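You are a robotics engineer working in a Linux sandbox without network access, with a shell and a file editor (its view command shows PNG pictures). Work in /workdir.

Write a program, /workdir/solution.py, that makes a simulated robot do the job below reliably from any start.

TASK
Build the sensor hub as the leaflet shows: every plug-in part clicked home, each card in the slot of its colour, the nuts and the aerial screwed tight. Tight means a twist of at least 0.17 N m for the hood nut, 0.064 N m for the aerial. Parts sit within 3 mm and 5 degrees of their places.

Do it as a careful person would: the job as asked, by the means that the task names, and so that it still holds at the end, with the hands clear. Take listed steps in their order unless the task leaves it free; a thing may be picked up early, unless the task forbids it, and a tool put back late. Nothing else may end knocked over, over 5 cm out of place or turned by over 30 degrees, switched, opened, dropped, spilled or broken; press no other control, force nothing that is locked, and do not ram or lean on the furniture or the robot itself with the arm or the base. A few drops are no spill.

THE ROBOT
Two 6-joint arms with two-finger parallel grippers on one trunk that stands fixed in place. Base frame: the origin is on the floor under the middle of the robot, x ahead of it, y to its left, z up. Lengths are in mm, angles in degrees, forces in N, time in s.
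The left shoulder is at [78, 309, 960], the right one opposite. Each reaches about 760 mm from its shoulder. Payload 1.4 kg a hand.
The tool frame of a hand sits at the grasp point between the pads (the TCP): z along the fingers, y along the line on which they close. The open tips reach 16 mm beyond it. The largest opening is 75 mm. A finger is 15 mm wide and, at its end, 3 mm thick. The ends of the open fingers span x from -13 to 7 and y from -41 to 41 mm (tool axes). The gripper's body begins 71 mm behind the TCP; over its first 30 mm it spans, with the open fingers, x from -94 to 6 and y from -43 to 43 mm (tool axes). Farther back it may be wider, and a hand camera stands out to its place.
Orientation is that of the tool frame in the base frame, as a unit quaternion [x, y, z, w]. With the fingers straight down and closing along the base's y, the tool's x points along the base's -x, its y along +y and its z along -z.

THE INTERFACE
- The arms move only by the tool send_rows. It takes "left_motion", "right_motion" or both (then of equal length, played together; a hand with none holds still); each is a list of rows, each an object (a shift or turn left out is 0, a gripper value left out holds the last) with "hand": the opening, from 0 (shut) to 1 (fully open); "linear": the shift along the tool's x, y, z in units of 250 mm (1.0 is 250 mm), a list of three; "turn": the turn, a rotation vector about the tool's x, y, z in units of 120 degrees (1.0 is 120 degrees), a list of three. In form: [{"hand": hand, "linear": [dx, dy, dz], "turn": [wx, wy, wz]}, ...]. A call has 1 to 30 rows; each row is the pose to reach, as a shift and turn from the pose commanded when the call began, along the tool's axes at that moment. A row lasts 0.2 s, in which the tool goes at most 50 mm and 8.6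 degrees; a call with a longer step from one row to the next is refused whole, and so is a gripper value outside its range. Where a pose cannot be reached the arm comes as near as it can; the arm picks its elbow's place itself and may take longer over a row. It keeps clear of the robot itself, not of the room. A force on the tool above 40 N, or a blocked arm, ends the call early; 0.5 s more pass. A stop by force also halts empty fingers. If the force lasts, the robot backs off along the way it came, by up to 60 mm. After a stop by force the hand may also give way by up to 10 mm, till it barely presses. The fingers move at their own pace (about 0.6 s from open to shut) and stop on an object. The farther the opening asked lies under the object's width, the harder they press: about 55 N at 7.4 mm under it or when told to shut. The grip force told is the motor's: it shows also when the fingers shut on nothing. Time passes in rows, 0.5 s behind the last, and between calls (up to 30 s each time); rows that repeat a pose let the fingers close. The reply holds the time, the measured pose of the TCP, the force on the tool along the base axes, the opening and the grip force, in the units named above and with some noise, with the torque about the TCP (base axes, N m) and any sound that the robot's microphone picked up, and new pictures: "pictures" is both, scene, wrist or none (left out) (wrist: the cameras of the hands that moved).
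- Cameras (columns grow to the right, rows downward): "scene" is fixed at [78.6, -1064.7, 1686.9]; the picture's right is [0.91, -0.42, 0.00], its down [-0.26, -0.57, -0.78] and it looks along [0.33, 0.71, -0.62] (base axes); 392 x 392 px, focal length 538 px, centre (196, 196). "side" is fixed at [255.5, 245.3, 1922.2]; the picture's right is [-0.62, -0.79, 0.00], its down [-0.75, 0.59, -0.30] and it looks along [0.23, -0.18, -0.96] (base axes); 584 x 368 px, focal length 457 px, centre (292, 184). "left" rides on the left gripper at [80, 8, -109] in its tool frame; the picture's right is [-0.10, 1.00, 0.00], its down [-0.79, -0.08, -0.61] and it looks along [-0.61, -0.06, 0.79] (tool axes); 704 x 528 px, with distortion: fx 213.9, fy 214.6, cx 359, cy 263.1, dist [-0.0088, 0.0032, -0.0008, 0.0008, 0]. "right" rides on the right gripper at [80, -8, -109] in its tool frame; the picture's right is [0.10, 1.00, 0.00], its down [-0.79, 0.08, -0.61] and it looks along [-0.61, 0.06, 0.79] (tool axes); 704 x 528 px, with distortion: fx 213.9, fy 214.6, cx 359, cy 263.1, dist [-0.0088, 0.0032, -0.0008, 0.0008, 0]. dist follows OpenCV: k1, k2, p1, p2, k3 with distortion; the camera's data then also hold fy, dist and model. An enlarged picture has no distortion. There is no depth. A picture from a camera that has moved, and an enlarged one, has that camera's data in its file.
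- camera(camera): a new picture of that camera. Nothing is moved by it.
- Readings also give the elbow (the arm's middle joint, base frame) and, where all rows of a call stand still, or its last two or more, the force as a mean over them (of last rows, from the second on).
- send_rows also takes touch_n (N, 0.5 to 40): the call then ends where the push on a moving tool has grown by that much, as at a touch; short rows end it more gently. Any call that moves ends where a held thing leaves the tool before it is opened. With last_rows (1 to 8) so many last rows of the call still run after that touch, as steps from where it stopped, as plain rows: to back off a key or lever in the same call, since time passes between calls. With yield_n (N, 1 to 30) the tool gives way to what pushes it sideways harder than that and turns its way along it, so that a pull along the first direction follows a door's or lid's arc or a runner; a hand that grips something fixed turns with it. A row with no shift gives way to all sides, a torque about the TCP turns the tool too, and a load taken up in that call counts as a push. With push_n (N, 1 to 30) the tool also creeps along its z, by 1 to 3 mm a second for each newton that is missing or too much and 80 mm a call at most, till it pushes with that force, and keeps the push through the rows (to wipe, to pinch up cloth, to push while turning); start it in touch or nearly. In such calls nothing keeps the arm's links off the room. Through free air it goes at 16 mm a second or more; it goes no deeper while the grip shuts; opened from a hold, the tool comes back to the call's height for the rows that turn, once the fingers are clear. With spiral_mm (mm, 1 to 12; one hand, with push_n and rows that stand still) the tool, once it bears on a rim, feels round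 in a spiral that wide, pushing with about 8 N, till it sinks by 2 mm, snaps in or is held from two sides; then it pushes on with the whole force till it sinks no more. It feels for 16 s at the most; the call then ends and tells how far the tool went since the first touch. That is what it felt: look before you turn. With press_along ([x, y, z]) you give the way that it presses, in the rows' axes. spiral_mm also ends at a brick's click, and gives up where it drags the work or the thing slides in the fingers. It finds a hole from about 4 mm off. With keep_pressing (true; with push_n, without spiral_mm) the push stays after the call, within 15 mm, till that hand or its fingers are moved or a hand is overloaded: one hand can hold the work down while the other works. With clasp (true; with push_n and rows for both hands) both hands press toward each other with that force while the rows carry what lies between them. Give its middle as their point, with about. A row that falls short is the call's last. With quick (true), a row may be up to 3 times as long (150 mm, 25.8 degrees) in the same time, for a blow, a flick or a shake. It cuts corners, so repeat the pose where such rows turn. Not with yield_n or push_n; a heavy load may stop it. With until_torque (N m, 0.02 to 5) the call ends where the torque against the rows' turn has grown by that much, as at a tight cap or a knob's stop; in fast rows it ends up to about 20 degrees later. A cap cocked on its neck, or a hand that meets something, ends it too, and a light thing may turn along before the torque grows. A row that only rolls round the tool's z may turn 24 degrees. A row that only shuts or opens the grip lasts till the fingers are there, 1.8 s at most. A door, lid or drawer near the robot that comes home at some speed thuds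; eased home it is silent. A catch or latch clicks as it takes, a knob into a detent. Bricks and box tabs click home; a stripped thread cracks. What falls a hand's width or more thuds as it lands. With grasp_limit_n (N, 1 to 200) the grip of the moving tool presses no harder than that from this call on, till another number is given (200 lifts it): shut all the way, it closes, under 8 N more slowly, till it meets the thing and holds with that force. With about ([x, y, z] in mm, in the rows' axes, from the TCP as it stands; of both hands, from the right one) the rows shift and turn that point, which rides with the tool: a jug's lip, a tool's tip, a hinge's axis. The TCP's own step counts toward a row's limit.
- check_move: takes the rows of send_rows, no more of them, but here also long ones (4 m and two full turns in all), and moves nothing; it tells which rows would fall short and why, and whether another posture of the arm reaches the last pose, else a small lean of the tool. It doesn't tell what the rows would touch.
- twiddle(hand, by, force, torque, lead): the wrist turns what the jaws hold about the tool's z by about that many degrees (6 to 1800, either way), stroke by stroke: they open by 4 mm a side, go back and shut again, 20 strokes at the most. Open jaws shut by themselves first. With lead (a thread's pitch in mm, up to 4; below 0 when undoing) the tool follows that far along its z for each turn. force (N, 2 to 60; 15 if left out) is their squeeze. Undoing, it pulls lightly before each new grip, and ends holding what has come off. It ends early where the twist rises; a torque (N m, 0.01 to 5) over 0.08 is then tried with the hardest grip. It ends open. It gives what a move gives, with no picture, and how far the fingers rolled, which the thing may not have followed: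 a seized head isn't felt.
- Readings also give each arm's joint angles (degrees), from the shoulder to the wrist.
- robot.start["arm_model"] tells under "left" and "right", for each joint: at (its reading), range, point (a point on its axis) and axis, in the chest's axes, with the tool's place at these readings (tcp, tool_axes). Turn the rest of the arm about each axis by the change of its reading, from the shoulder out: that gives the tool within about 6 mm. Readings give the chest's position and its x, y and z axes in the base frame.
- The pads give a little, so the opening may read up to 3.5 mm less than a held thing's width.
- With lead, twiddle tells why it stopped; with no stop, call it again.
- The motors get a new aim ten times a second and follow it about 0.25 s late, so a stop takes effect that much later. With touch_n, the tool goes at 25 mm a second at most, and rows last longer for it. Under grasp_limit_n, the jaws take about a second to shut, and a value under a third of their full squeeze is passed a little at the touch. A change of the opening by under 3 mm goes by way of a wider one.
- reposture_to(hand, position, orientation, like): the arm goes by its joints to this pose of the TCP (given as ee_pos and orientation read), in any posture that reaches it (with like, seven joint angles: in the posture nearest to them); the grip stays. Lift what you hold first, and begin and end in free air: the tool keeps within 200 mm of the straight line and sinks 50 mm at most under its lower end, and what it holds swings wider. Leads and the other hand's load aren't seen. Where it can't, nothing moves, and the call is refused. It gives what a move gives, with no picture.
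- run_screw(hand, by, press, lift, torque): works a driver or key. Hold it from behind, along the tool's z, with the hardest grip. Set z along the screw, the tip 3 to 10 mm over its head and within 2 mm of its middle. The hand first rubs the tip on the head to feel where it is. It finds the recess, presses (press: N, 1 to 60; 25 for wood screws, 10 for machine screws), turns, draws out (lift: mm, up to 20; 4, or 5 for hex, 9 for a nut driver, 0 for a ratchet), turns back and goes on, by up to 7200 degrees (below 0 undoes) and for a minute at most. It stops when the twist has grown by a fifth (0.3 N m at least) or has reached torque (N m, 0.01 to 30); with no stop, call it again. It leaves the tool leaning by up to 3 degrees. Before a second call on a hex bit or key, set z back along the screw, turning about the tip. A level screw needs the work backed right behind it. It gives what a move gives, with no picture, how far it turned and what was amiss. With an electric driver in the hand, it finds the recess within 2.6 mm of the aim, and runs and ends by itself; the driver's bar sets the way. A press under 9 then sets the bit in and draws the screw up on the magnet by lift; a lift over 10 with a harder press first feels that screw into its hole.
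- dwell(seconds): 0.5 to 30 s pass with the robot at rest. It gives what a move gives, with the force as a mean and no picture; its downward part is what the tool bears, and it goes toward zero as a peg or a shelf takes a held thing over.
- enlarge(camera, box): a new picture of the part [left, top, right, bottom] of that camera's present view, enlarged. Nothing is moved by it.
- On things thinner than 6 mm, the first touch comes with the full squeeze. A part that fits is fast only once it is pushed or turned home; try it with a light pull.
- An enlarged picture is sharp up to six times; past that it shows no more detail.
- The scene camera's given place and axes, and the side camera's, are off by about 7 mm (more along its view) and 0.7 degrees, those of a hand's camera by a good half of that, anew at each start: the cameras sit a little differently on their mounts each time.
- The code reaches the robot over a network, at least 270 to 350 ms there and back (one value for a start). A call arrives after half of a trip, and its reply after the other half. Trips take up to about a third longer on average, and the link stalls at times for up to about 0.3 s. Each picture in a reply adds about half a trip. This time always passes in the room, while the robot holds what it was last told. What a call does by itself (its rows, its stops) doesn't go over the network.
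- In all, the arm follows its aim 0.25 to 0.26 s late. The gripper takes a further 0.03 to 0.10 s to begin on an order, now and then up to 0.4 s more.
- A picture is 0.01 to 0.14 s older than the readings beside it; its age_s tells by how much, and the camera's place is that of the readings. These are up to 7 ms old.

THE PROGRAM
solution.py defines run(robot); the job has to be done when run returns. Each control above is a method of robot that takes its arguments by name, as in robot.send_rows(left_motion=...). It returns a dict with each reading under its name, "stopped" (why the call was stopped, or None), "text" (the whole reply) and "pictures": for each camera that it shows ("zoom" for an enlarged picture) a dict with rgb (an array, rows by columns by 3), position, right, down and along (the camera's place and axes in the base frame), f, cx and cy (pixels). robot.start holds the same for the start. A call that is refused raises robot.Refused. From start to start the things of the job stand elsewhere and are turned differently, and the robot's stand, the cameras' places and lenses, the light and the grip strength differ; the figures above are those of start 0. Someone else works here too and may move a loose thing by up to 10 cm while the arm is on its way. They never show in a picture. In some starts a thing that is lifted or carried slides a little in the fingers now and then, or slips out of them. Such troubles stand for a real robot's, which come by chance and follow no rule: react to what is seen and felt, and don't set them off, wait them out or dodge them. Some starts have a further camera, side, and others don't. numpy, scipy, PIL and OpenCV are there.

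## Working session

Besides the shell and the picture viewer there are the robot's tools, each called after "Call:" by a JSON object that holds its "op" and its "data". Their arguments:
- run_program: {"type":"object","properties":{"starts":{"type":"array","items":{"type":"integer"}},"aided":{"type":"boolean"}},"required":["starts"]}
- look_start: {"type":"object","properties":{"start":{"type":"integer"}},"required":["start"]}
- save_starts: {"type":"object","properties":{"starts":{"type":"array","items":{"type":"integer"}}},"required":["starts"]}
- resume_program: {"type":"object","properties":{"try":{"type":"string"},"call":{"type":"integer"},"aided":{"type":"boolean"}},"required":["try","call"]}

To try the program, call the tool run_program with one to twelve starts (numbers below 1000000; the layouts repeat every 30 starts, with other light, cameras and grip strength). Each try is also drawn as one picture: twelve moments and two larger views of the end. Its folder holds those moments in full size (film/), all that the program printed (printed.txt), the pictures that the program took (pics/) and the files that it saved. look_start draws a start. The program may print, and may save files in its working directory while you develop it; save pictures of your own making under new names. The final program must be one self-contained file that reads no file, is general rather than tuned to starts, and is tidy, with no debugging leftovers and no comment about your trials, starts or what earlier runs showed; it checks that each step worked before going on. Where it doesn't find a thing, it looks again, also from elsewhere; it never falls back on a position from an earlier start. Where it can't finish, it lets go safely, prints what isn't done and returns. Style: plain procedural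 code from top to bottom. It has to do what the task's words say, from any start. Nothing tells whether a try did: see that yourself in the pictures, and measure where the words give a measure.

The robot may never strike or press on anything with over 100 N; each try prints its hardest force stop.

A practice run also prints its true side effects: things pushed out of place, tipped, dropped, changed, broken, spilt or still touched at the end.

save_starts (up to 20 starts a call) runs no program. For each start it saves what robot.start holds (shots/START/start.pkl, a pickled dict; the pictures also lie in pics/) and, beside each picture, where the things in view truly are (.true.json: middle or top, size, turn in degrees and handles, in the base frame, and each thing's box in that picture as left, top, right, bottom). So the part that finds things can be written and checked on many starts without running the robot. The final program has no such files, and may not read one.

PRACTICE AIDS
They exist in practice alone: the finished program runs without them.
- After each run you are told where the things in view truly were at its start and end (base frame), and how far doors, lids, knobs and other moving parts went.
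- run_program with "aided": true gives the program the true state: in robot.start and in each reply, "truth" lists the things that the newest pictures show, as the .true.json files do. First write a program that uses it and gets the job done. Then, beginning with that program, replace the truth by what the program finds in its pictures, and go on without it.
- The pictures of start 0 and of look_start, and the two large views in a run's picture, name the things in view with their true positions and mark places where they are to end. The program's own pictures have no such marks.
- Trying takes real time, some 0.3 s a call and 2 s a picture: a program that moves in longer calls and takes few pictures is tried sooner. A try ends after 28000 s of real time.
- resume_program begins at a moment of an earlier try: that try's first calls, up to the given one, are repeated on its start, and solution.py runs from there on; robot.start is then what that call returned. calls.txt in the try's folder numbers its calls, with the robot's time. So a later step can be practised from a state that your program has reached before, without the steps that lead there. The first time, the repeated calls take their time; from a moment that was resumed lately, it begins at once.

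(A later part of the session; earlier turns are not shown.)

```bash
cd /workdir && cat src/i_find.py src/e_state.py src/g_look.py
```

```text
# ---------------------------------------------------------------- finding the things

# Per material: the range of hue (degrees), of saturation, and of brightness against the table's.
LOOKS = {'pcb': (135, 175, 0.3, 1, 0.1, 3), 'hood': (195, 235, 0.3, 1, 0.1, 3), 'gold': (33, 58, 0.45, 1, 0.35, 3),
         'blue': (200, 235, 0.4, 1, 0.25, 3), 'yellow': (33, 62, 0.27, 1, 0.45, 3), 'red': (-18, 10, 0.25, 1, 0.25, 3),
         'orange': (11, 36, 0.45, 1, 0.35, 3), 'purple': (-105, -60, 0.25, 1, 0.2, 3), 'green': (100, 148, 0.28, 1, 0.25, 3),
         'cream': (25, 70, 0.11, 0.45, 0.55, 3), 'black': (-180, 360, 0, 0.45, 0, 0.6)}
MAIN = {'board': 'pcb', 'hood': 'hood', 'relay': 'orange', 'fuse': 'purple', 'terminal': 'green', 'flex': 'cream',
        'aerial': 'black', 'nut': 'black', **{colour: colour for colour in CARDS}}
BIG = ('chassis', 'board', 'hood')
RAISED = {'board': 5, 'aerial': 3}
WIDE = (152, 0, 566, 310.5)
SURVEY = [(480, 50, 960, -15, 24), (330, 50, 975, -20, 2), (350, 260, 975, -5, -2), (530, 270, 960, -5, 22),
          (500, 470, 960, 10, 20), (350, 490, 975, 15, 1)]
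SECOND_SURVEY = [(430, -40, 980, -50, 15), (300, 130, 960, 30, -10), (330, 400, 960, -40, -5), (560, 130, 920, 10, 35),
                 (580, 380, 920, -25, 35), (330, 600, 960, -10, 0)]
GRID = np.stack(np.meshgrid(np.arange(150, 950, 4.0), np.arange(-800, 800, 4.0), [TABLE], indexing='ij'), -1)[:, :, 0]


def grounded(kind, pose):
    """A thing's pose, turned like another, in which it touches the table."""
    pose = shift(*-apply(pose, MIDDLES[kind] * (1, 1, 0))) @ pose
    return shift(0, 0, -foot_of(kind, pose)) @ pose


def foot_of(kind, pose):
    """How high over the table a thing's lowest point is."""
    return apply(pose, CORNERS[kind])[:, 2].min() - TABLE


def perched(kind, pose):
    return kind not in BIG and foot_of(kind, pose) > 11


def resting_poses(kind):
    """The ways in which a thing can rest on the table, upright first."""
    turns = [turn(0, 0, 0)]
    if kind in CARDS:
        turns += [turn(0, side * angle, 0) for angle in (81, 62, 40, 100, 135) for side in (-1, 1)] + [turn(180, 0, 0)]
    elif kind in ('nut', 'aerial'):
        turns += [turn(0, 90, 0)]
    elif kind == 'hood':
        turns += [turn(-90, 0, 0), turn(90, 0, 0)]
    elif kind in SOCKETS:
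        turns += [turn(0, 90, 0), turn(0, -90, 0), turn(-90, 0, 0), turn(90, 0, 0), turn(180, 0, 0)]
    return [grounded(kind, pose) for pose in turns]


def on_level(picture, pixels, height, view=None):
    """Where the rays through the pixels meet a level plane."""
    camera = camera_pose(picture['hand'], picture['q']) if view is None else inv(view)
    ray = rays(picture, pixels) @ camera[:3, :3].T
    return camera[:3, 3] + ray * (height - camera[2, 3]) / np.minimum(ray[..., 2:], -0.05)


def pixels_of(picture, points):
    return project(picture, apply(inv(camera_pose(picture['hand'], picture['q'])), points))


def hues(picture):
    """Hue, saturation and brightness, with the table's colour taken as a grey of brightness 1."""
    image = cv2.GaussianBlur(np.asarray(picture['rgb'], np.float32), (0, 0), 0.8)
    spots = pixels_of(picture, GRID[55:150:2, 90:330:2])
    inside = in_frame(picture, spots)
    table = np.median(sample(image, spots)[inside] if inside.sum() > 20 else image.reshape(-1, 3), 0)
    return cv2.cvtColor(image / table.astype(np.float32), cv2.COLOR_RGB2HSV)


def blobs(colours, material):
    """The convex hulls of the patches that have a material's colour."""
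    low, high, pale, deep, dark, light = LOOKS[material]
    hue, saturation, brightness = np.moveaxis(colours, -1, 0)
    mask = ((hue - low) % 360 < high - low) & (saturation >= pale) & (saturation <= deep) & (brightness > dark) & (brightness < light)
    mask = cv2.morphologyEx(mask.astype(np.uint8), cv2.MORPH_OPEN, np.ones((2, 2), np.uint8))
    mask = cv2.morphologyEx(mask, cv2.MORPH_CLOSE, np.ones((3, 3), np.uint8))
    return [cv2.convexHull(c).astype(np.float32)[:, 0] for c in cv2.findContours(mask, cv2.RETR_EXTERNAL, cv2.CHAIN_APPROX_SIMPLE)[0]
            if cv2.contourArea(c) > 12]


def centroid(polygon):
    moments = cv2.moments(polygon)
    return vec(moments['m10'], moments['m01']) / max(moments['m00'], 1e-6)


def stands_free(colours, hull):
    """Whether mostly bare table lies round a patch."""
    middle = centroid(hull)
    ring = np.concatenate([np.linspace(a, b, int(norm(a - b) / 2) + 1) for a, b in zip(hull, np.roll(hull, 1, 0))])
    _, saturation, brightness = sample(colours, (ring + 6 * unit(ring - middle))[None])[0].T
    return ((saturation < 0.1) & (brightness > 0.6)).mean() > 0.4


def covering(picture, view, points, pose, hull):
    """Shifts a pose on its level till its points' outline lies on a patch. Gives how well they overlap, and the pose."""
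    height, width = picture['rgb'].shape[:2]
    border, area = np.float32([(0, 0), (width, 0), (width, height), (0, height)]), cv2.contourArea(hull)
    middle = apply(pose, points.mean(0))
    target = on_level(picture, centroid(hull), middle[2], view)
    pose = shift(*target - middle) @ pose
    for _ in range(3):
        drawn = cv2.convexHull(project(picture, apply(view @ pose, points)).astype(np.float32))
        shown, part = cv2.intersectConvexConvex(drawn, border)
        if shown < 0.6 * cv2.contourArea(drawn) or not 0.3 < shown / area < 3:
            return -1 * (not 0.15 < shown / area < 6), pose
        pose = shift(*target - on_level(picture, centroid(part), middle[2], view)) @ pose
    common = cv2.intersectConvexConvex(part, hull)[0]
    return common / (area + shown - common), pose


def silhouette_poses(picture, kind, hull, rise=0):
    """The poses in which a thing's main colour best covers a patch, resting on the table or that much higher."""
    points = np.concatenate([body['points'] for body in SHAPES[kind] if MATERIALS[body['material']] == MAIN[kind]])
    view, options = inv(camera_pose(picture['hand'], picture['q'])), []
    for number, rest in enumerate(resting_poses(kind)):
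        rest = shift(0, 0, rise or RAISED.get(kind, 0)) @ rest
        if covering(picture, view, points, rest, hull)[0] >= 0:
            yaws = range(0, 1 if kind in ('nut', 'aerial') and number == 0 else 360, 12)
            ranked = [covering(picture, view, points, turn(0, 0, yaw) @ rest, hull) for yaw in yaws]
            peaks = maximum_filter1d([overlap for overlap, _ in ranked], 5, mode='wrap')
            options += [(overlap + 0.15 * (number == 0 and kind not in CARDS), overlap, pose)
                        for (overlap, pose), peak in zip(ranked, peaks) if overlap == peak > 0.55]
    options = [option[1:] for option in sorted(options, key=lambda option: -option[0])[:12]]
    if kind in CARDS or rise:
        for step in (12, 12, 8, 8, 4, 4):
            tips = [shift(*MIDDLES[kind]) @ turn(*step * way) @ shift(*-MIDDLES[kind]) for way in np.vstack([np.eye(3), -np.eye(3)])]
            options = [max([option] + [covering(picture, view, points, option[1] @ tip, hull) for tip in tips], key=first) for option in options]
    return [pose for _, pose in options]


def standoff_poses(picture, colours):
    """The chassis's poses that put most of its brass standoffs on brass-coloured spots."""
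    spots = np.array([on_level(picture, centroid(hull), TABLE + PLATE + 5)[:2] @ (1, 1j) for hull in blobs(colours, 'gold')
                      if cv2.contourArea(hull) < 500])
    pattern, options = np.array(STANDOFFS) @ (1, 1j), []
    for (a, b), (c, d) in itertools.product(itertools.combinations(spots, 2), itertools.permutations(pattern, 2)):
        if abs(c - d) > 100 and abs(abs(a - b) / abs(c - d) - 1) < 0.12:
            rate = (b - a) / (d - c)
            misses = np.abs((a + rate * (pattern - c))[:, None] - spots).min(1)
            middle = a - rate * c
            options.append((np.clip(misses, 0, 12).sum(), upright(middle.real, middle.imag, TABLE, np.degrees(np.angle(rate)))))
    best = [pose for miss, pose in sorted(options, key=first)[:1] if miss < 42]
    return best + [pose @ turn(0, 0, 180) for pose in best]


def slot_poses(picture, colours):
    """The board's poses that put its blue, yellow and red slots on a row of patches of these colours."""
    spots = [[on_level(picture, centroid(hull), TABLE + 14)[:2] @ (1, 1j) for hull in blobs(colours, colour)
              if cv2.contourArea(hull) > 200] for colour in CARDS]
    rows = [(abs(abs(red - blue) - 56) + abs(blue + red - 2 * yellow), (blue + yellow + red) / 3, red - blue)
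            for blue, yellow, red in itertools.product(*spots)]
    return [upright(middle.real, middle.imag, TABLE + 12, np.degrees(np.angle(way)) + extra) @ inv(shift(*PLACES['yellow'][0], 0))
            for miss, middle, way in sorted(rows, key=first)[:1] if miss < 25 for extra in (0, -8, 8)]


def looseness(kind, pose):
    """How far a thing that rests somewhere may be from one of its resting poses."""
    if perched(kind, pose):
        return vec(10, 10, 6, 15, 15, 15)
    return vec(10, 10, 4, 10, 10, 10) if kind in CARDS + BIG[1:] else vec(10, 10, 2, 2, 2, 10) if kind == 'aerial' \
        else vec(10, 10, 0.4, 0.3, 0.3, 10)


def best_match(picture, thing, poses):
    """Fits a thing to a picture from each of the poses. Gives the best fit's score, its pose as seen, and where it began."""
    kind, others, fits = thing['kind'], scenery(picture, thing), [(0, None, None)]
    camera, rates = linearised(lambda: camera_pose(picture['hand'], picture['q']), SLOTS[picture['hand']])
    doubt = np.sqrt(np.diag(rates @ WORLD['spread'] @ rates.T))
    for pose in poses:
        slack = np.hypot(looseness(kind, pose), vec(0, 0, 3 + doubt[:3].max(), *[1.5 + doubt[3:].max()] * 2, 0))
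        axes, guess = np.kron(np.eye(2), pose[:3, :3]), inv(camera) @ pose
        search = (20 if kind in BIG else 8) * picture['f'] / guess[2, 3]
        seen, share, _, _ = fit(picture, SHAPES[kind], guess, axes.T @ np.diag(slack ** 2) @ axes, others, search)
        fits.append((support(picture, SHAPES[kind], seen, others) * (share > 0.6), seen, pose))
    return max(fits, key=first)


def recognise(picture, thing, poses):
    """Adopts the best of the fits from these poses, if it is a good one. A plug or nut is tried standing first."""
    kind = thing['kind']
    standing = [pose for pose in poses if lean_of(pose) < 1 or kind in CARDS or perched(kind, pose)]
    score, seen, rest = best_match(picture, thing, standing)
    if score < 12 and len(standing) < len(poses) and 'bench' in WORLD:
        lying = best_match(picture, thing, [pose for pose in poses if lean_of(pose) >= 1])
        score, seen, rest = lying if lying[0] > 1.5 * max(score, 10) else (score, seen, rest)
    if score < 8:
        return False
    if thing['found']:
        return register(picture, thing, 0.6, 40, seen)
    pose = camera_pose(picture['hand'], picture['q']) @ seen
    middle = apply(pose, MIDDLES[kind])
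    if kind not in CARDS + BIG[1:] and not perched(kind, rest):
        pose = upright(*middle, yaw_of(pose @ inv(rest))) @ shift(*-apply(rest, MIDDLES[kind])) @ rest
    level = middle[2] + (foot_of(kind, rest) if perched(kind, rest) else RAISED.get(kind, 0)) - foot_of(kind, pose)
    pose = shift(*on_level(picture, pixels_of(picture, middle), level) - middle) @ pose
    if any(norm(apply(pose, MIDDLES[kind]) - place_of(other)) < 20 for other in things_of(kind) if other['found'] and not other['home']):
        return False
    thing['elusive'] = 'anchor' in thing and norm(apply(pose, MIDDLES[kind]) - place_of(thing)) < 10
    set_pose(thing, pose, looseness(kind, pose) * (3, 3, 1, 1, 1, 1))
    thing['found'] = register(picture, thing, 0.6, 30, seen)
    return thing['found']


def corners_of(thing):
    return apply(pose_of(thing), CORNERS[thing['kind']])


def big_poses(picture, colours, kind):
    if kind == 'chassis':
        return standoff_poses(picture, colours)
    hulls = sorted(blobs(colours, MAIN[kind]), key=cv2.contourArea)[-2:]
    return slot_poses(picture, colours) * (kind == 'board') + [pose for hull in hulls for pose in silhouette_poses(picture, kind, hull)[:6]]


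def shows_bare(picture, colours, thing):
    """Whether a picture shows nothing but bare table where a thing should be."""
    pixels = pixels_of(picture, place_of(thing) + 7 * np.array(list(itertools.product((-1, 0, 1), repeat=3))))
    _, saturation, brightness = sample(colours, pixels[None])[0].T
    return (in_frame(picture, pixels) & (saturation < 0.08) & (np.abs(brightness - 1) < 0.25)).all()


def hidden_by(picture, materials, margin):
    """The pixels, with a margin, that show the hands' and the known things' bodies of these materials."""
    mask = np.zeros(picture['rgb'].shape[:2], np.uint8)
    for shape, pose in scenery(picture):
        for body in shape:
            corners = apply(pose, body['points'])
            if corners[:, 2].min() > 5 and MATERIALS[body['material']] in materials:
                cv2.fillConvexPoly(mask, cv2.convexHull(project(picture, corners).astype(np.int32)), 1)
    return cv2.dilate(mask, np.ones((2 * margin + 1,) * 2, np.uint8))


def patches(picture, colours, kind):
    """The patches that may show a small part on the table or fallen on the hub, each with the height of what it lies on."""
    for hull in blobs(colours, MAIN[kind]):
        if stands_free(colours, hull) and np.isinf(cast(picture, scenery(picture), centroid(hull)[None])[0][0]):
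            yield hull, 0
    if 'bench' in WORLD:
        decks = [(base, pose_of(the(base)) @ shift(0, 0, top)) for base, top in (('hood', LID), ('board', 4), ('chassis', PLATE))
                 if base == 'chassis' or the(base)['home']]
        for hull in blobs(np.where(hidden_by(picture, (MAIN[kind], 'finger'), 2)[..., None], np.float32((0, 0, 1)), colours), MAIN[kind]):
            yield from [(hull, deck[2, 3] - TABLE) for base, deck in decks
                        if (abs(apply(inv(deck), on_level(picture, centroid(hull), deck[2, 3] + 6))) < CORNERS[base].max(0) + 5).all()][:1]


def discover(hand):
    """Looks over what the hand's camera sees, and takes a closer look at whatever may be a missing thing."""
    picture = enlarged(hand, WIDE)
    colours = hues(picture)
    for thing in sorted(things_of(*BIG), key=lambda thing: not thing['found']):
        if not thing['found'] or (in_frame(picture, pixels_of(picture, corners_of(thing))).mean() > 0.7
                                  and not register(picture, thing, 0.65, 30) and not thing['hand']):
            recognise(picture, thing, big_poses(picture, colours, thing['kind']))
    if the('chassis')['found']:
        WORLD.setdefault('back', place_of(the('chassis'))[0] + 240)
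    for thing in known():
        if thing['kind'] not in BIG and not thing['home'] and not thing['hand'] and shows_bare(picture, colours, thing):
            lose(thing)
    for kind in [kind for kind in MAIN if kind not in BIG and not all(thing['found'] for thing in things_of(kind))]:
        for hull, rise in patches(picture, colours, kind):
< truncated lines 262-281 >
...       set_pose(thing, other, looseness(thing['kind'], pose))
            score, seen = rival, turned
    if score > 5 and not register(picture, thing, 0.55, 25, seen):
        loosen(thing, looseness(thing['kind'], pose))
        score *= register(picture, thing, 0.55, 40, seen)
    if score <= 5 and not thing['elusive']:
        lose(thing)
    return thing['found']


def lose(thing):
    WORLD['suspects'].append((thing['kind'], place_of(thing)))
    WORLD['lost'] = True
    if thing['hand']:
        ARMS[thing['hand']]['held'] = None
    thing.update(found=False, hand=None, home=None)


def survey(done, views=SURVEY):
    """Looks over the bench from one place after another, until done() holds. Gives the pictures."""
    pictures = []
    for hand, side in SIDE.items():
        for number, (x, y, z, yaw, tilt) in enumerate(views):
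            if ARMS[hand]['held'] is None and not done():
                travel(hand, shift(x, side * y, z) @ pointing(side * yaw, tilt), 25 if number == 2 else 75)
                if number in (1, 2):
                    find_fingers(hand)
                pictures.append(discover(hand))
    return pictures


def look_round(kinds, done):
    """Looks from two sides at the places where things of these kinds were last seen or may have been glimpsed."""
    suspects, visited = [place for kind, place in WORLD['suspects'][::-1] if kind in kinds], []
    WORLD['suspects'] = [suspect for suspect in WORLD['suspects'] if suspect[0] not in kinds]
    for place in suspects:
        if len(visited) < 4 and all(norm((place - other)[:2]) > 60 for other in visited):
            visited.append(place)
            hand = 'left' if place[1] > 0 else 'right'
            outward = np.degrees(np.arctan2(*(place - shoulder(hand)[:3, 3])[1::-1]))
            for aside in (-35, 35):
                pose = None if done() or ARMS[hand]['held'] else viewpoint(hand, vec(*place[:2], TABLE), 290, 25, outward + aside)
                if pose is not None:
                    travel(hand, pose, 75)
                    discover(hand)


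def look_for_lost():
    """If something has gone missing, looks for it before anything is put on top of it."""
    if WORLD.pop('lost', False):
        look_round([thing['kind'] for thing in THINGS if not thing['found']], lambda: len(known()) == len(THINGS))


def search(kind):
    """Looks for a loose thing of a kind, from more and more places. Tells whether one is known then."""
    def done():
        return any(thing['found'] and not thing['home'] for thing in things_of(kind))
    for views in ([], SURVEY, SECOND_SURVEY):
        survey(done, views)
        look_round([kind], done)
    return done()


# ---------------------------------------------------------------- room on the bench

def cells_of(points):
    cells = np.rint((points[..., :2] - GRID[0, 0, :2]) / 4).astype(int)
    return np.clip(cells[..., 0], 0, GRID.shape[0] - 1), np.clip(cells[..., 1], 0, GRID.shape[1] - 1)


def footprints(outlines):
    """The cells of the grid that lie under any of some sets of points."""
    mask = np.zeros(GRID.shape[:2], np.uint8)
    for points in outlines:
        cv2.fillConvexPoly(mask, cv2.convexHull(np.stack(cells_of(points)[::-1], 1).astype(np.int32)), 1)
    return mask > 0


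def distance_from(mask):
    return 4 * cv2.distanceTransform((~mask).astype(np.uint8), cv2.DIST_L2, 5)


def map_table(pictures):
    """Finds the cells of the grid where the bench would be bare, were all parts taken away, and the leaflet that leans behind them."""
    bare, busy = np.zeros((2,) + GRID.shape[:2])
    for picture in pictures:
        colours, pixels = hues(picture), pixels_of(picture, GRID)
        light = cv2.GaussianBlur(np.log(colours[..., 2] + 0.05), (0, 0), 0.8)
        edges = cv2.morphologyEx(light, cv2.MORPH_GRADIENT, np.ones((3, 3), np.uint8))
        odd = cv2.dilate(((edges > 0.09) | (colours[..., 1] > 0.15) | (colours[..., 2] < 0.5)).astype(np.uint8), np.ones((3, 3), np.uint8))
        seen = in_frame(picture, pixels) & (sample(hidden_by(picture, MATERIALS, 9), pixels) == 0)
        bare += seen & (sample(odd, pixels) == 0)
        busy += seen & (sample(odd, pixels) > 0)
    parts = distance_from(footprints(corners_of(thing) for thing in known() if thing['kind'] not in RAISED))
    hub = distance_from(footprints(corners_of(thing) for thing in known() if thing['kind'] in ('chassis', 'hood')))
    free = (bare > 1.5 * busy) | ((parts < 35) & (busy == 0)) | (hub < 10)
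    _, labels, sizes, _ = cv2.connectedComponentsWithStats((~free).astype(np.uint8))
    free |= (sizes[labels, cv2.CC_STAT_AREA] < 70) & (parts < 45)
    for thing in known():
        if thing['kind'] in RAISED:
            free &= distance_from(footprints([corners_of(thing)])) > (12 if thing['kind'] == 'board' else 28)
    labels = cv2.connectedComponents((distance_from(~free) > 6).astype(np.uint8), connectivity=4)[1]
    WORLD['bench'] = distance_from(labels == np.bincount(labels[(hub < 100) & (labels > 0)]).argmax()) < 6
    behind = np.flatnonzero(np.abs(GRID[0, :, 1] - place_of(the('chassis'))[1]) < 250)[::2]
    foot = GRID[-1 - WORLD['bench'][::-1, behind].argmax(0), behind]
    WORLD['leaflet'] = np.concatenate([foot + (4 + height / 4, 0, height) for height in range(0, 320, 10)])


# ---------------------------------------------------------------- what is known: one Kalman filter for arms and things

# An arm's errors: of its base, its joints' zeros, its tool, a part that changes as it moves, and its camera's mount.
ARM_SPREAD = vec(6, 6, 7, 0.6, 0.6, 0.6, 0.2, 0.4, 0.8, 2.5, 1.2, 2.5, 2.3, 2.3, 2.3,
                 0.8, 0.8, 0.8, 0.25, 0.25, 0.25, 3, 3, 3, 0.4, 0.4, 0.4)
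SLOTS = {'left': np.arange(27), 'right': np.arange(27, 54)}
WORLD = {}
ARMS = {}
THINGS = []


def begin(robot):
    kinds = [kind for kind, count in COUNTS.items() for _ in range(count)]
    THINGS[:] = [{'kind': kind, 'slots': 54 + 6 * i + np.arange(6), 'found': False, 'hand': None, 'home': None,
                  'failed': [], 'elusive': False}
                 for i, kind in enumerate(kinds)]
    spread = np.concatenate([ARM_SPREAD, ARM_SPREAD, np.zeros(6 * len(kinds))])
    WORLD.update(robot=robot, state=0 * spread, spread=np.diag(spread ** 2), heard=[], suspects=[], lost=True, kept=[], leaflet=np.zeros((0, 3)))
    for hand in HANDS:
        WORLD['state'][SLOTS[hand][2]] = -5
        ARMS[hand] = {'held': None, 'q': np.zeros(6), 'stuck': np.zeros(6), 'synced': False}
    take_readings(robot.start)


def take_readings(reply):
    for hand, arm in ARMS.items():
        if hand + '_ee_pos' in reply:
            q = np.delete(reply[hand + '_joint angles'], 2).astype(float)
            place = apply(shoulder(hand), chain(hand, q)[:3, 3])
            rates = np.array([apply(shoulder(hand), chain(hand, q + 0.01 * e)[:3, 3]) - place for e in np.eye(6)]) * 100
            q += rates @ np.linalg.solve(rates.T @ rates + 30 * np.eye(3), reply[hand + '_ee_pos'] - place)
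            kept, drift = np.exp(-max(0, np.abs(q - arm['q']).max() - 0.3) / 25), SLOTS[hand][15:21]
            WORLD['state'][drift] *= kept
            WORLD['spread'][drift] *= kept
            WORLD['spread'][:, drift] *= kept
            WORLD['spread'][drift, drift] += (1 - kept ** 2) * ARM_SPREAD[15:21] ** 2
            arm.update(q=q, width=reply[hand + '_grip_width'], stuck=arm['stuck'] * (np.abs(q - arm['q']) < 0.05))


def call(name, **arguments):
    reply = getattr(WORLD['robot'], name)(**arguments)
    take_readings(reply)
    WORLD['heard'] += re.findall(r'snap|pop|crack', ' '.join(re.findall(r'heard:.*', reply['text'])))
    if reply['stopped'] or 'out of reach' in reply['text']:
        for arm in ARMS.values():
            arm['synced'] = False
    return reply


def arm_ends(hand):
    error = WORLD['state'][SLOTS[hand]]
    return shoulder(hand) @ from_twist(error[:6]), error[6:12], shift(*error[12:15]) @ from_twist(error[15:21])


def tool_pose(hand, q=None):
    """Where the tool truly is at the joint readings q, or now."""
    base, zeros, tool = arm_ends(hand)
    return base @ chain(hand, (ARMS[hand]['q'] if q is None else q) + zeros) @ tool


def joints_for(hand, pose):
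    base, zeros, tool = arm_ends(hand)
    return unchain(hand, inv(base) @ pose @ inv(tool)) - zeros


def lens(hand):
    error = WORLD['state'][SLOTS[hand]]
    return shift(*error[21:24]) @ mount(hand) @ turn(*error[24:])


def camera_pose(hand, q=None):
    return tool_pose(hand, q) @ lens(hand)


def own_pose(thing):
    """A thing's pose on its carrier."""
    return thing['anchor'] @ from_twist(WORLD['state'][thing['slots']])


def carrier_of(thing):
    """The pose of what a thing moves with: the hand that holds it, the thing on which it is home, or else the room."""
    return tool_pose(thing['hand']) if thing['hand'] else pose_of(thing['home']) if thing['home'] else np.eye(4)


def pose_of(thing):
    return carrier_of(thing) @ own_pose(thing)


def place_of(thing):
    return apply(pose_of(thing), MIDDLES[thing['kind']])


def loosen(thing, slack):
    """Adds doubt to a thing's pose; slack holds shifts and turns along the axes of the room."""
    axes = np.kron(np.eye(2), pose_of(thing)[:3, :3])
    WORLD['spread'][np.ix_(thing['slots'], thing['slots'])] += axes.T @ np.diag(np.square(slack)) @ axes


def doubt_of(thing):
    """How far off a thing may be on its carrier, in the direction in which that is least known."""
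    return np.sqrt(np.linalg.eigvalsh(WORLD['spread'][np.ix_(thing['slots'][:3], thing['slots'][:3])]).max())


def set_pose(thing, pose, slack, hand=None, home=None):
    thing.update(found=True, hand=hand, home=home)
    thing['anchor'] = inv(carrier_of(thing)) @ pose
    WORLD['state'][thing['slots']] = 0
    WORLD['spread'][thing['slots']] = WORLD['spread'][:, thing['slots']] = 0
    loosen(thing, slack)


def things_of(*kinds):
    return [thing for thing in THINGS if thing['kind'] in kinds]


def the(kind):
    return things_of(kind)[0]


def known(*skipped):
    return [thing for thing in THINGS if thing['found'] and not any(thing is other for other in skipped)]


def linearised(function, slots):
    """A pose that depends on the state, and the rates of its twist."""
    pose, rates, state = function(), np.zeros((6, len(WORLD['state']))), WORLD['state']
    for slot in slots:
        state[slot] += 0.01
        rates[:, slot] = twist(inv(pose) @ function()) * 100
        state[slot] -= 0.01
    return pose, rates


def correct(rates, residual, noise, gate):
    """The filter's update. A measurement far outside what was expected is left out."""
    spread = WORLD['spread']
    inverse = np.linalg.inv(rates @ spread @ rates.T + noise)
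    surprise = residual @ inverse @ residual
    if surprise < gate:
        gain = spread @ rates.T @ inverse / max(1, surprise / 25)
        WORLD['state'] += gain @ residual
        spread = spread - gain @ rates @ spread
        WORLD['spread'] = (spread + spread.T) / 2
    return surprise < gate


# ---------------------------------------------------------------- looking with the hand cameras

def snap(hand, points, margin=0.0):
    """An enlarged picture from the hand's camera that shows the points, with a margin (mm) round them."""
    local = apply(inv(camera_pose(hand)), np.atleast_2d(points))
    depth = np.maximum(local[:, 2:], 30)
    pixels, room = local[:, :2] / depth * 214 + (359, 263), margin * 214 / depth
    low, high = np.maximum((pixels - room).min(0), 0), np.minimum((pixels + room).max(0), (704, 528))
    half = np.clip(((high - low) / (704, 528)).max(), 1 / 6, 1) * vec(352, 264)
    middle = np.clip((low + high) / 2, half, (704, 528) - half)
    return enlarged(hand, [*(middle - half), *(middle + half)])


def enlarged(hand, corners):
    picture = dict(call('enlarge', camera=hand, box=[float(value) for value in corners])['pictures']['zoom'])
    given = frame(picture['position'], np.stack([picture['right'], picture['down'], picture['along']], 1))
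    picture.update(hand=hand, q=unchain(hand, inv(shoulder(hand)) @ given @ inv(mount(hand))), width=ARMS[hand]['width'])
    return picture


def seen_from(picture, thing):
    if thing['hand'] == picture['hand']:
        return inv(lens(picture['hand'])) @ own_pose(thing)
    return inv(camera_pose(picture['hand'], picture['q'])) @ pose_of(thing)


def scenery(picture, thing=None):
    """The fingers and the other things in view, in the camera's frame."""
    hand = picture['hand']
    scene = [(finger_shape(picture['width']), inv(lens(hand))),
             (gripper(ARMS[OTHER[hand]]['width']), inv(camera_pose(hand, picture['q'])) @ tool_pose(OTHER[hand]))]
    scene += [(SHAPES[other['kind']], seen_from(picture, other)) for other in known(thing)]
    corners = [apply(pose, np.concatenate([body['points'] for body in shape])) for shape, pose in scene]
    size = picture['rgb'].shape[1::-1]
    return [item for item, points in zip(scene, corners) if points[:, 2].max() > 20
            and (project(picture, points).max(0) > 0).all() and (project(picture, points).min(0) < size).all()]


def measure(picture, shape, function, slots, others, least, gate, start=None):
    """Fits a shape whose pose in the camera's frame is a function of the state, and corrects the state by it."""
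    guess, rates = linearised(function, slots)
    expected = rates @ WORLD['spread'] @ rates.T
    doubt = np.sqrt(np.linalg.eigvalsh(expected[:3, :3]).max()) * picture['f'] / max(guess[2, 3], 60)
    search = min(4 * doubt + 6, 200) if start is None else 6
    pose, share, found, noise = fit(picture, shape, guess, 4 * expected + np.diag([0.25] * 6), others, search, start)
    return share >= least and correct(rates, found, noise, gate)


def register(picture, thing, least=0.55, gate=50, start=None):
    slots = [SLOTS[hand] for hand in {picture['hand'], thing['hand']} - {None}] + [thing['slots']]
    slots = np.concatenate(slots + [the('chassis')['slots']] * bool(thing['home']))
    return measure(picture, SHAPES[thing['kind']], lambda: seen_from(picture, thing), slots, scenery(picture, thing), least, gate, start)


def observe(hand, thing, margin=10, least=0.55):
    """Takes a picture of a thing and corrects its pose. Tells whether it was seen where it should be."""
    return register(snap(hand, apply(pose_of(thing), CORNERS[thing['kind']]), margin), thing, least)


def find_fingers(hand):
    """Finds how the camera sits on the hand, from the fingers in its picture."""
    picture = snap(hand, apply(tool_pose(hand), np.array([(0, -ARMS[hand]['width'] / 2, 0), (0, ARMS[hand]['width'] / 2, 0)])), 40)
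    shape, guess, spread = finger_shape(picture['width']), inv(lens(hand)), np.diag(4 * ARM_SPREAD[21:] ** 2)
    fits = [fit(picture, shape, guess, spread, (), 60, shift(0, 0, away) @ guess) for away in range(-12, 13, 4)]
    measure(picture, shape, lambda: inv(lens(hand)), SLOTS[hand][21:], (), 0.66, 60, max(fits, key=lambda each: each[1])[0])
```

```bash
cd /workdir && cat src/k_handle.py dev/dbg.py
```

```text
# ---------------------------------------------------------------- picking up and putting down

def holding(hand):
    """Whether the fingers still have their thing between them. If not, it counts as lost."""
    arm = ARMS[hand]
    if arm['held'] is not None and arm['width'] < min(3, arm['gripped'] / 2):
        lose(arm['held'])
    return arm['held'] is not None


def see_held(picture, thing, least=0.5):
    """Corrects the pose of a held thing by a picture. A good view also finds it after it has visibly slid in the fingers."""
    if register(picture, thing, least, 20):
        return True
    big, before = thing['kind'] in BIG, {key: WORLD[key].copy() for key in ('state', 'spread')}
    ends, expected = np.outer((0, 2), MIDDLES[thing['kind']]), seen_from(picture, thing)
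    slid = np.kron(np.eye(2), inv(own_pose(thing))[:3, :3]) * ((3, 0.5, 3, 0.5, 4, 0.5) if big else (4, 0.5, 4, 1, 8, 1))
    WORLD['spread'][np.ix_(thing['slots'], thing['slots'])] += slid @ slid.T
    seen = register(picture, thing, least + 0.17, 40)
    moved = project(picture, apply(seen_from(picture, thing), ends)) - project(picture, apply(expected, ends))
    if not seen or (not big and np.abs(moved).max() * expected[2, 3] / picture['f'] < 1.5):
        WORLD.update(before)
    return seen


def turn_aside(thing, hold, width):
    """Closing askew, the fingers turn a thing till it is as wide as they stand. Gives the grasp that has come of that."""
    pose, block = pose_of(thing), block_of(HOLDS[thing['kind']], pose_of(thing))
    for angle in sorted(range(-60, 61, 3), key=abs):
        spin = shift(*block.mean(0)) @ turn(0, 0, angle) @ shift(*-block.mean(0))
        if np.ptp(apply(spin, block) @ (pose @ hold['pose'])[:3, 1]) < width + 3:
            set_pose(thing, spin @ pose, np.zeros(6))
            return hold if abs(angle) < 8 else {**hold, 'pose': inv(spin @ pose) @ pose @ hold['pose'], 'width': width}
    return hold


def close_on(hand, thing, hold):
    """Shuts the fingers on a thing. Tells whether they stopped at its width."""
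    grip(hand, 0)
    width = ARMS[hand]['width']
    if not (width > (1.5 if thing['kind'] == 'flex' else 5) if hold['use'] == 'rough' else abs(width + 1 - hold['width']) < 3.5):
        return False
    if hold['use'] == 'rough' and thing['kind'] in BIG:
        hold = turn_aside(thing, hold, width)
    off = twist(inv(tool_pose(hand)) @ pose_of(thing) @ hold['pose']) * (1, 0, 1, 0, 1, 0)
    set_pose(thing, tool_pose(hand) @ from_twist(off) @ inv(hold['pose']), np.zeros(6), hand)
    slack = np.kron(np.eye(2), hold['pose'][:3, :3]) * (1, 0.4, 1, 0.7, 1.5, 0.7) * (2 if thing['kind'] in CARDS else 1)
    lever = np.eye(6)
    lever[:3, 3:] = np.cross(apply(hold['pose'], vec(0, 0, 12)), np.radians(np.eye(3))).T
    WORLD['spread'][np.ix_(thing['slots'], thing['slots'])] = lever @ slack @ slack.T @ lever.T
    ARMS[hand].update(held=thing, gripped=width, hold=hold)
    return True


def let_go(hand):
    """Opens the fingers as far as there is room, and lifts them off the thing."""
    arm, thing = ARMS[hand], ARMS[hand]['held']
    width, cloud = max(arm['gripped'], arm['hold']['width']), obstacles()
    spare = next((spare for spare in (14, 10, 7) if clearance(gripper(min(75, width + spare)), tool_pose(hand), cloud) > 0.5), 4)
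    set_pose(thing, pose_of(thing), (2, 2, 2, 2, 2, 3))
    arm['held'] = None
    play({hand: [resting(hand)] * 3}, width + spare)
    slide(hand, raised(tool_pose(hand), 45))


def feel_bench(hand, pose):
    """If there is room, goes on from a pose till the open fingers touch the bench, which tells how high the tool truly is.

    A touch at quite another height casts doubt on how far the fingertips are from the camera."""
    tips = np.array([(x, side * ARMS[hand]['width'] / 2, 16) for x in (-7, 6) for side in (-1, 1)])
    points = apply(pose, tips)
    lowest, drop = np.argmin(points[:, 2]), points[:, 2].min() - TABLE
    if drop > 16 or not WORLD['bench'][cells_of(points)].all() or clearance(gripper(ARMS[hand]['width']), raised(pose, -drop), obstacles(), 3) < 2:
        return False
    if bear(hand, raised(pose, -drop - 5), points[lowest], 0.5):
        tip, rates = linearised(lambda: tool_pose(hand) @ shift(*tips[lowest]), SLOTS[hand])
        if not correct(tip[2:3, :3] @ rates[:3], vec(TABLE - 0.7 - tip[2, 3]), np.full((1, 1), 0.8 ** 2), 12):
            slots, farther = SLOTS[hand][[12, 14, 21, 23]], vec(-1.1, 1.7, 1.1, -1.7)
            WORLD['spread'][np.ix_(slots, slots)] += np.outer(farther, farther)
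    return True


def pick(hand, thing, hold):
    """Takes a thing with a grasp, unless it turns out to lie differently. Tells whether it is in the hand."""
    def tool(height):
        return raised(pose_of(thing) @ hold['pose'], height)
    planned, edgewise, hemmed = tool(0), hold['use'] == 'give', hemmed_in(thing)
    travel(hand, tool(55), hold['opening'])
    if not confirm(hand, thing):
        discover(hand)
        return False
    if norm(twist(inv(planned) @ tool(0)) * (1, 1, 1, 2, 2, 2)) > 30:
        return False
    settle(hand, tool(20), 3, 2)
    if not (observe(hand, thing) or confirm(hand, thing)) or (edgewise and hemmed_in(thing) and not hemmed):
        return False
    thing['failed'].append((hand, hold['pose']))
    thing['elusive'] = False
    if not edgewise:
        feel_bench(hand, tool(0))
    settle(hand, tool(4 * edgewise), 1.5, 3)
    if edgewise and (hemmed or not feel_bench(hand, tool(0))):
        bear(hand, tool(-1), tool(0)[:3, 3], 0.5)
    sideways, height, _ = miss_of(hand, tool(0), tool(0)[:3, 3])
    if max(sideways, height) < 5.5 and not close_on(hand, thing, hold):
        grip(hand, hold['opening'])
        loosen(thing, looseness(thing['kind'], pose_of(thing)))
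    slide(hand, raised(tool_pose(hand), 40))
    if holding(hand):
        thing['failed'].pop()
    return ARMS[hand]['held'] is not None


def put_down(hand, spot):
    """Sets the held thing down on the bench in a pose, and looks where it stands then."""
    thing, rough = ARMS[hand]['held'], ARMS[hand]['hold']['use'] == 'rough'

    def tool(height):
        return raised(spot @ inv(own_pose(thing)), height)
    travel(hand, tool(30))
    if holding(hand):
        if not rough:
            see_held(snap(hand, corners_of(thing), 15), thing)
        settle(hand, tool(8), 3, 1)
        bear(hand, tool(-2), spot[:3, 3], 0.5)
    if holding(hand):
        let_go(hand)
        thing['failed'] = []
        set_pose(thing, upright(*place_of(thing)[:2], 0, yaw_of(pose_of(thing) @ inv(spot))) @ shift(*-apply(spot, MIDDLES[thing['kind']])[:2], 0)
                 @ spot, looseness(thing['kind'], spot))
        if rough and thing['kind'] not in SCREWED:
            lose(thing)
        if not (thing['found'] and confirm(hand, thing)):
            discover(hand)


def meeting_place(giver, takers):
    """Where in the air the other hand can best take the held card, and with which of the grasps (with their costs)."""
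    taker, held, side = OTHER[giver], inv(own_pose(ARMS[giver]['held'])), SIDE[giver]
    turns = np.array([pointing(side * yaw, tilt) @ turn(0, 0, roll) for yaw in (-30, 0, 30, 60, 90)
                      for tilt in range(0, 91, 15) for roll in range(-120, 121, 20)])
    tools = np.concatenate([shift(x, side * y, 940) @ turns for x in (340, 400, 460) for y in (0, 80)])
    options, cloud = [], obstacles()
    for cost, hold in takers:
        giving = tools @ inv(hold['pose']) @ held
        apart = side * ((giving - tools) @ vec(-40, 0, -166, 1))[:, 1]
        costs = (cost + meeting_cost(held, hold) + reach_cost(giver, giving) + reach_cost(taker, tools) + reach_cost(taker, tools @ shift(0, 0, -50))
                 + np.maximum(0, 200 - apart) / 60 + (tools[:, 2, 2] + giving[:, 2, 2] + 2) ** 2)
        options += [(costs[i], giving[i], tools[i], hold) for i in np.argsort(costs)[:12] if costs[i] < np.inf]
    for _, giving, taking, hold in sorted(options, key=first):
        if (min(clearance(gripper(75), pose, cloud) for pose in (giving, taking)) >= 20
                and clearance(WRIST, taking, arm_points(giver, joints_for(giver, giving))) > 10):
            return giving, hold
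    return None, None


def hand_over(giver, job):
    """Passes a card that is held by its edges to the other hand, which takes its grip block."""
    taker, card, holds = OTHER[giver], ARMS[giver]['held'], fitting_grasps(job['kind'])
    see_held(snap(giver, corners_of(card), 15), card)
    costs = fitting_costs(job, holds)[HANDS.index(taker)]
    giving, hold = meeting_place(giver, [(costs[i], holds[i]) for i in np.argsort(costs)[:8] if costs[i] < np.inf])
    if giving is None:
        return False

    def tool(back):
        return pose_of(card) @ hold['pose'] @ shift(0, 0, -back)
    travel(giver, giving)
    if holding(giver):
        see_held(snap(giver, corners_of(card), 15), card)
        travel(taker, tool(60), hold['width'] + 16, alone=False)
    for back in (22, 0):
        if not holding(giver):
            return False
        see_held(snap(taker, corners_of(card), 25), card, 0.42)
        settle(taker, tool(back), 3 if back else 1.2, 3)
    if not close_on(taker, card, hold):
        grip(taker, hold['width'] + 16)
        slide(taker, tool_pose(taker) @ shift(0, 0, -60))
        return False
    ARMS[giver]['held'] = None
    grip(giver, 75)
    slide(giver, tool_pose(giver) @ shift(0, 0, -70))
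    return holding(taker)


def set_aside(hand):
    """Puts whatever the hand holds down on a free spot."""
    if holding(hand):
        thing, cloud = ARMS[hand]['held'], obstacles()
        rests = resting_poses(thing['kind'])[:3 if thing['kind'] in CARDS else 5] + [grounded('board', pose_of(thing))] * (thing is the('board'))
        spots, numbers, costs = spots_for(thing, rests)
        tools = spots @ inv(own_pose(thing))
        costs += reach_cost(hand, tools) + 10 * (tools[:, 2, 2] + 1) + 5 * ((numbers == 0) == (thing['kind'] in CARDS))
        for i in np.argsort(costs)[:600]:
            if costs[i] < np.inf and crowding(ARMS[hand]['width'] + 12, raised(tools[i], 2), cloud) < np.inf:
                return put_down(hand, spots[i])
        if len(spots):
            put_down(hand, spots[np.argmin(costs)])


def lying_in(outlines, thing):
    """The loose things, besides one, that lie in or beside an area."""
    near = distance_from(footprints(outlines)) < MARGIN
    return [other for other in known(thing, the('chassis')) if not other['home'] and (near & footprints([corners_of(other)])).any()]


def shift_to(spot, hand, thing, hold):
    """Moves a thing to a spot on the bench. A large one first gets room made for it."""
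    if thing['kind'] in BIG:
        clear_area([apply(spot, CORNERS[thing['kind']])], thing)
    if thing['found'] and not lying_in([apply(spot, CORNERS[thing['kind']])], thing) and pick(hand, thing, hold):
        if ARMS[hand]['hold'] is hold:
            put_down(hand, spot)
        set_aside(hand)


def move_away(in_the_way):
    """Moves parts to where they can be taken for their jobs later, until in_the_way() names none that can be moved."""
    for _ in range(24):
        look_for_lost()
        for thing in sorted(in_the_way(), key=lambda thing: (len(thing['failed']), thing['kind'] not in BIG)):
            jobs = [job for job in JOBS if job['kind'] == thing['kind']]
            cost, hand, hold, spot = plan(thing, min(jobs, key=lambda job: abs(place_of(thing)[1] / 5 + job['pose'][0, 3])), must_move=True)
            if np.isfinite(cost):
                shift_to(spot, hand, thing, hold)
                break
        else:
            break


def clear_area(outlines, owner):
    """Moves the parts out of an area that a thing needs."""
    kept = WORLD['kept']
    WORLD['kept'] = kept + [points + MARGIN * unit(points - points.mean(0)) for points in outlines]
    move_away(lambda: lying_in(outlines, owner))
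    WORLD['kept'] = kept


def make_way(thing):
    """Moves the parts that lie beside a thing, or between it and the nearer arm. Tells whether any was moved."""
    way = min(((shoulder(hand)[:3, 3] - place_of(thing)) * (1, 1, 0) for hand in HANDS), key=norm)
    lane = [apply(upright(*place_of(thing), np.degrees(np.arctan2(way[1], way[0]))), box((-25, 160), (-30, 30), (0, 1), 'table')['points'])]
    before = len(lying_in(lane, thing))
    clear_area(lane, thing)
    return len(lying_in(lane, thing)) < before


def out_of_reach():
    """The small parts that will be hard to take when their turn has come."""
    def cost(thing):
        cloud = hub_points(next(job for job in JOBS[::-1] if job['kind'] == thing['kind']))
        return picking_costs(thing, carrying_grasps(thing['kind'], pose_of(thing), 15), cloud).min()
    return [thing for thing in known() if thing['kind'] not in BIG + ('aerial',) and len(thing['failed']) < 3 and cost(thing) > 8]


def on_hub():
    """The small parts that lie loose on the hub."""
    return [thing for thing in lying_in([corners_of(the('chassis'))], None) if perched(thing['kind'], pose_of(thing)) and len(thing['failed']) < 6]


def fetch(job):
    """Gets a part for a job into a hand, held so that it can go into its place. Gives that hand, or None."""
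    for _ in range(10):
        move_away(lambda: [thing for thing in on_hub() if thing['kind'] != job['kind']])
        if not search(job['kind']):
            return None
        loose = [thing for thing in known() if thing['kind'] == job['kind'] and not thing['home']]
        fallen = [thing for thing in on_hub() if thing['kind'] == job['kind']]
        cost, hand, hold, spot, thing = min(((*plan(thing, job), thing) for thing in fallen or loose), key=first)
        if np.isinf(cost):
            if not make_way(thing):
                lose(thing)
        elif spot is not None:
            shift_to(spot, hand, thing, hold)
        elif pick(hand, thing, hold):
            if hold['use'] == 'fit':
                return hand
            if hand_over(hand, job):
                return OTHER[hand]
            set_aside(hand)
    return None


# ---------------------------------------------------------------- DEV
import pickle, time, os, traceback, json
np.set_printoptions(precision=2, suppress=True, linewidth=220)
DBG = {'n': 0, 'pic': 0, 'log': None, 'calls': []}
def log(*a):
    if DBG['log'] is None: DBG['log'] = open('log.txt', 'w')
    print(f"[{DBG['n']}]", *a, file=DBG['log'], flush=True)
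def extra(r):
    return ' | '.join(l for l in r['text'].split('\n') if (not l.startswith(('left', 'right', 'time', 'chest')) or 'hand out' in l) and 'of its own' not in l)
_call = call
class TimeUp(BaseException): pass
def call(name, **kw):
    if now() > DBG.get('cap', 1e9): DBG['cap'] = 1e9; raise TimeUp()
    try: r = _call(name, **kw)
    except Exception as e:
        DBG['n'] += 1; log('REFUSED', name, str(e)[:200]); raise
    DBG['n'] += 1; DBG['r'] = r if 'left_ee_pos' in r else DBG.get('r')
    DBG['calls'].append((name, {k: v for k, v in kw.items() if not k.endswith('motion')}, {k: v for k, v in r.items() if k not in ('pictures', 'text')}, {h: dict(q=ARMS[h]['q'], aim=ARMS[h].get('aim')) for h in HANDS}))
    if extra(r) or r.get('stopped'): log('   >', name, r.get('stopped'), extra(r))
    return r
_enlarged = enlarged
def enlarged(hand, corners):
    p = _enlarged(hand, corners); p['n'] = DBG['n']
    cv2.imwrite(f"p{p['n']:04d}.jpg", p['rgb'][..., ::-1], [cv2.IMWRITE_JPEG_QUALITY, 96, cv2.IMWRITE_JPEG_SAMPLING_FACTOR, cv2.IMWRITE_JPEG_SAMPLING_FACTOR_444])
    pickle.dump({**{k: v for k, v in p.items() if k != 'rgb'}, 'fits': [], 'arms': {h: (ARMS[h]['q'], ARMS[h]['width']) for h in HANDS}}, open(f"p{p['n']:04d}.pkl", 'wb'))
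    return p
_fit = fit
def fit(picture, shape, guess, spread, others=(), search=12, start=None):
    r = _fit(picture, shape, guess, spread, others, search, start); DBG['fit'] = (guess, spread, others, search, r); return r
_fit.last = None
_correct = correct
def correct(rates, residual, noise, gate):
    DBG['chi'] = residual @ np.linalg.inv(rates @ WORLD['spread'] @ rates.T + noise) @ residual
    return _correct(rates, residual, noise, gate)
def kind_of(shape): return next((k for k, s in SHAPES.items() if s is shape), None)
_measure = measure
def measure(picture, shape, function, slots, others, *a, **k):
    DBG['chi'] = -1; t = time.process_time(); ok = _measure(picture, shape, function, slots, others, *a, **k)
    guess, spread, others, search, (pose, share, found, noise) = DBG['fit']
    log(f"   see p{picture.get('n')} {picture['hand'][0]} {kind_of(shape)} {'ok' if ok else 'NO'} sh {share:.2f} chi {DBG['chi']:.0f} srch {search:.0f} d", twist(inv(guess) @ pose).round(1), 'sd', np.sqrt(np.diag(noise)).round(1), f'{time.process_time() - t:.1f}s')
    name = f"p{picture.get('n', 0):04d}.pkl"
    if os.path.exists(name):
        d = pickle.load(open(name, 'rb')); d['fits'].append(dict(kind=kind_of(shape), guess=guess, spread=spread, search=search, pose=pose, share=share, ok=ok, others=[(kind_of(s), T, len(s)) for s, T in others])); pickle.dump(d, open(name, 'wb'))
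    return ok
def checkpoint(name):
    pickle.dump(({k: v for k, v in WORLD.items() if k != 'robot'}, ARMS, THINGS, DBG['n']), open(f'ck_{name}.pkl', 'wb')); pickle.dump([j['done'] for j in JOBS], open(f'jobs_{name}.pkl', 'wb')); log('CHECKPOINT', name, DBG['n'])
def restore(robot, path):
    w, a, t, DBG['n'] = pickle.load(open(path, 'rb')); WORLD.update(w, robot=robot); ARMS.update({h: {'stuck': np.zeros(6), **v} for h, v in a.items()}); THINGS[:] = t
    for j, d in zip(JOBS, pickle.load(open(path.replace('ck_', 'jobs_'), 'rb'))): j['done'] = d
_recognise = recognise
def recognise(picture, thing, poses):
    t = time.process_time(); ok = _recognise(picture, thing, poses)
    log(f"  recog p{picture.get('n')} {thing['kind']} {len(poses)} {'YES' if ok else 'no'}", *([place_of(thing).round(), round(yaw_of(pose_of(thing))), round(lean_of(pose_of(thing)))] if ok else [p[:3, 3].round() for p in poses[:1]]), f'{time.process_time() - t:.1f}s')
    name = f"p{picture.get('n', 0):04d}.pkl"; d = pickle.load(open(name, 'rb'))
    d.setdefault('recog', []).append(dict(kind=thing['kind'], poses=poses, ok=ok, camera=camera_pose(picture['hand'], picture['q']))); pickle.dump(d, open(name, 'wb'))
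    return ok
def force(hand):
    r = DBG['r']; return np.array(r.get(hand + '_mean force', r[hand + '_contact_force']))
def run(robot):
    try: main(robot)
    except TimeUp: log('TIME UP'); print('TIME UP; done:', *[j['kind'] for j in JOBS if j['done']])
    except Exception: log(traceback.format_exc()); print("CRASH", traceback.format_exc()[-90:])
    finally: pickle.dump(DBG['calls'], open('calls.pkl', 'wb')); checkpoint('end')
def now(): return DBG['r']['time'] if DBG.get('r') else 0
def traced(name, before=None, after=None):
    g = globals()[name]
    def f(*a, **k):
        if before: log(f't{now():.0f} {name}', before(*a, **k))
        r = g(*a, **k)
        if after: log(f't{now():.0f}   {name} ->', after(r, *a, **k))
        return r
    globals()[name] = f
def pz(P): return f'{P[:3, 3].round(1)} yaw {yaw_of(P):.1f} lean {lean_of(P):.1f}'
def rel(job, thing): return twist(inv(goal_of(job)) @ pose_of(thing)).round(1)
traced('pick', lambda h, t, g: f"{h} {t['kind']} {g['use']} w{g['width']:.0f} open{g['opening']:.0f} tilt{180 - lean_of(pose_of(t) @ g['pose']):.0f} at {pz(pose_of(t))} q{joints_for(h, pose_of(t) @ g['pose']).round()}", lambda r, h, t, g: f"{r} width {ARMS[h]['width']}")
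traced('put_down', lambda h, s: f"{h} {pz(s)}")
traced('close_on', None, lambda r, h, t, g: f"{r} width {ARMS[h]['width']} of {g['width']:.1f}")
traced('hand_over', lambda h, j: h, lambda r, *a: r)
traced('confirm', None, lambda r, h, t: f"{t['kind']} {r}")
traced('lose', lambda t: f"{t['kind']} {place_of(t).round()}")
traced('drag', lambda w: f"{pz(pose_of(the('chassis')))} to {pz(w[-1])}", lambda r, w: pz(pose_of(the('chassis'))))
traced('line_up', lambda h, j, t: f"{h} {j['kind']} goal {pz(goal_of(j))}", lambda r, h, j, t: f"{r} {rel(j, ARMS[h]['held']) if ARMS[h]['held'] else ''} q{ARMS[h]['q'].round()}")
traced('settle', None, lambda r, h, p, w, t, point=None, *a: f"{vec(*miss_of(h, p, p[:3, 3] if point is None else point)).round(1)} F{force(h).round()}")
traced('bear', None, lambda r, h, p, point, *a: f"{vec(*miss_of(h, p, point)).round(1)} F{force(h).round()}")
traced('tuck_in', lambda h, j, t, c: f"{c} from {rel(j, ARMS[h]['held'])}", lambda r, h, j, *a: f"{rel(j, ARMS[h]['held'])} F{force(h).round()}")
traced('lower_in', None, lambda r, h, j, *a: f"{rel(j, ARMS[h]['held'])}")
traced('has_entered', None, lambda r, hs, j, t: f"{j['kind']} {r} {rel(j, t)}")
traced('push_home', None, lambda r, h, j, *a: f"{r} {rel(j, ARMS[h]['held']) if ARMS[h]['held'] else 'let go'}")
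traced('grip_anew', None, lambda r, h: f"{r} width {ARMS[h]['width']}")
traced('make_way', lambda t: f"{t['kind']} {pz(pose_of(t))}", lambda r, t: f"{r}")
traced('check_board', lambda: 'begin', lambda r: f"{JOBS[0]['done']}")
_stays_on = stays_on
def stays_on(hand):
    global play
    inner, seen = play, [tool_pose(hand)[2, 3]]
    def play(*a, **k): r = inner(*a, **k); seen.append(tool_pose(hand)[2, 3]); return r
    try: r = _stays_on(hand)
    finally: play = inner
    log(f"t{now():.0f} stays_on {r}", (np.array(seen) - seen[0]).round(1)); log(f"NOTE rise{seen[1] - seen[0]:.1f}"); return r
_feel_bench = feel_bench
def feel_bench(hand, pose):
    z = tool_pose(hand, joints_for(hand, pose))[2, 3]; q = joints_for(hand, pose); DBG['chi'] = -1
    r = _feel_bench(hand, pose)
    log(f"t{now():.0f} feel_bench {r} dz {tool_pose(hand, q)[2, 3] - z:.1f} chi {DBG['chi']:.1f}"); return r
traced('screw_home', lambda h, j: f"range {turning_range(h, goal_of(j), inv(own_pose(ARMS[h]['held'])))[[0, -1]]}", lambda r, h, j: f"{r}")
traced('twist_of', None, lambda r, h: f"{r:.2f} lag {(ARMS[h]['aim'] - resting(h)).round(1)} F{force(h).round()} T{DBG['r'][h + '_wrist_torque']} z {tool_pose(h)[:3, 3].round(1)} w {ARMS[h]['width']} g {DBG['r'][h + '_grasp_force']}")
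traced('do_job', lambda j: f"===== {j['kind']} {j['pose'][:2, 3]}", lambda r, j: f"{j['kind']} DONE={j['done']} cpu {time.process_time():.0f}")
traced('set_aside', lambda h: ARMS[h]['held'] and ARMS[h]['held']['kind'])
traced('viewpoint', None, lambda r, *a, **k: r is not None)
def start_no(): return int(os.getcwd().split('start')[-1].split('_')[0])
def do_jobs(kinds=None):
    for i, job in enumerate(JOBS):
        if not job['done'] and (kinds is None or job['kind'] in kinds):
            attempt(do_job, job); checkpoint(f'j{i:02d}')
    for hand in HANDS: park(hand)
    print('t', round(now()), 'cpu', round(time.process_time()), 'not:', *[j['kind'] for j in JOBS if not j['done'] and (kinds is None or j['kind'] in kinds)])
_is_caught = is_caught
def is_caught(hand, job):
    global play
    inner, seen = play, [rel(job, ARMS[hand]['held'])[:3]]
    def play(*a, **k): r = inner(*a, **k); seen.append(rel(job, ARMS[hand]['held'])[:3]); return r
    try: r = _is_caught(hand, job)
    finally: play = inner
    log(f"t{now():.0f} is_caught {r} span {norm((seen[1] - seen[2])[:2]):.1f}", *seen); log(f"NOTE tug{norm((seen[1] - seen[2])[:2]):.1f}h{seen[-1][2]:.1f}"); return r
```

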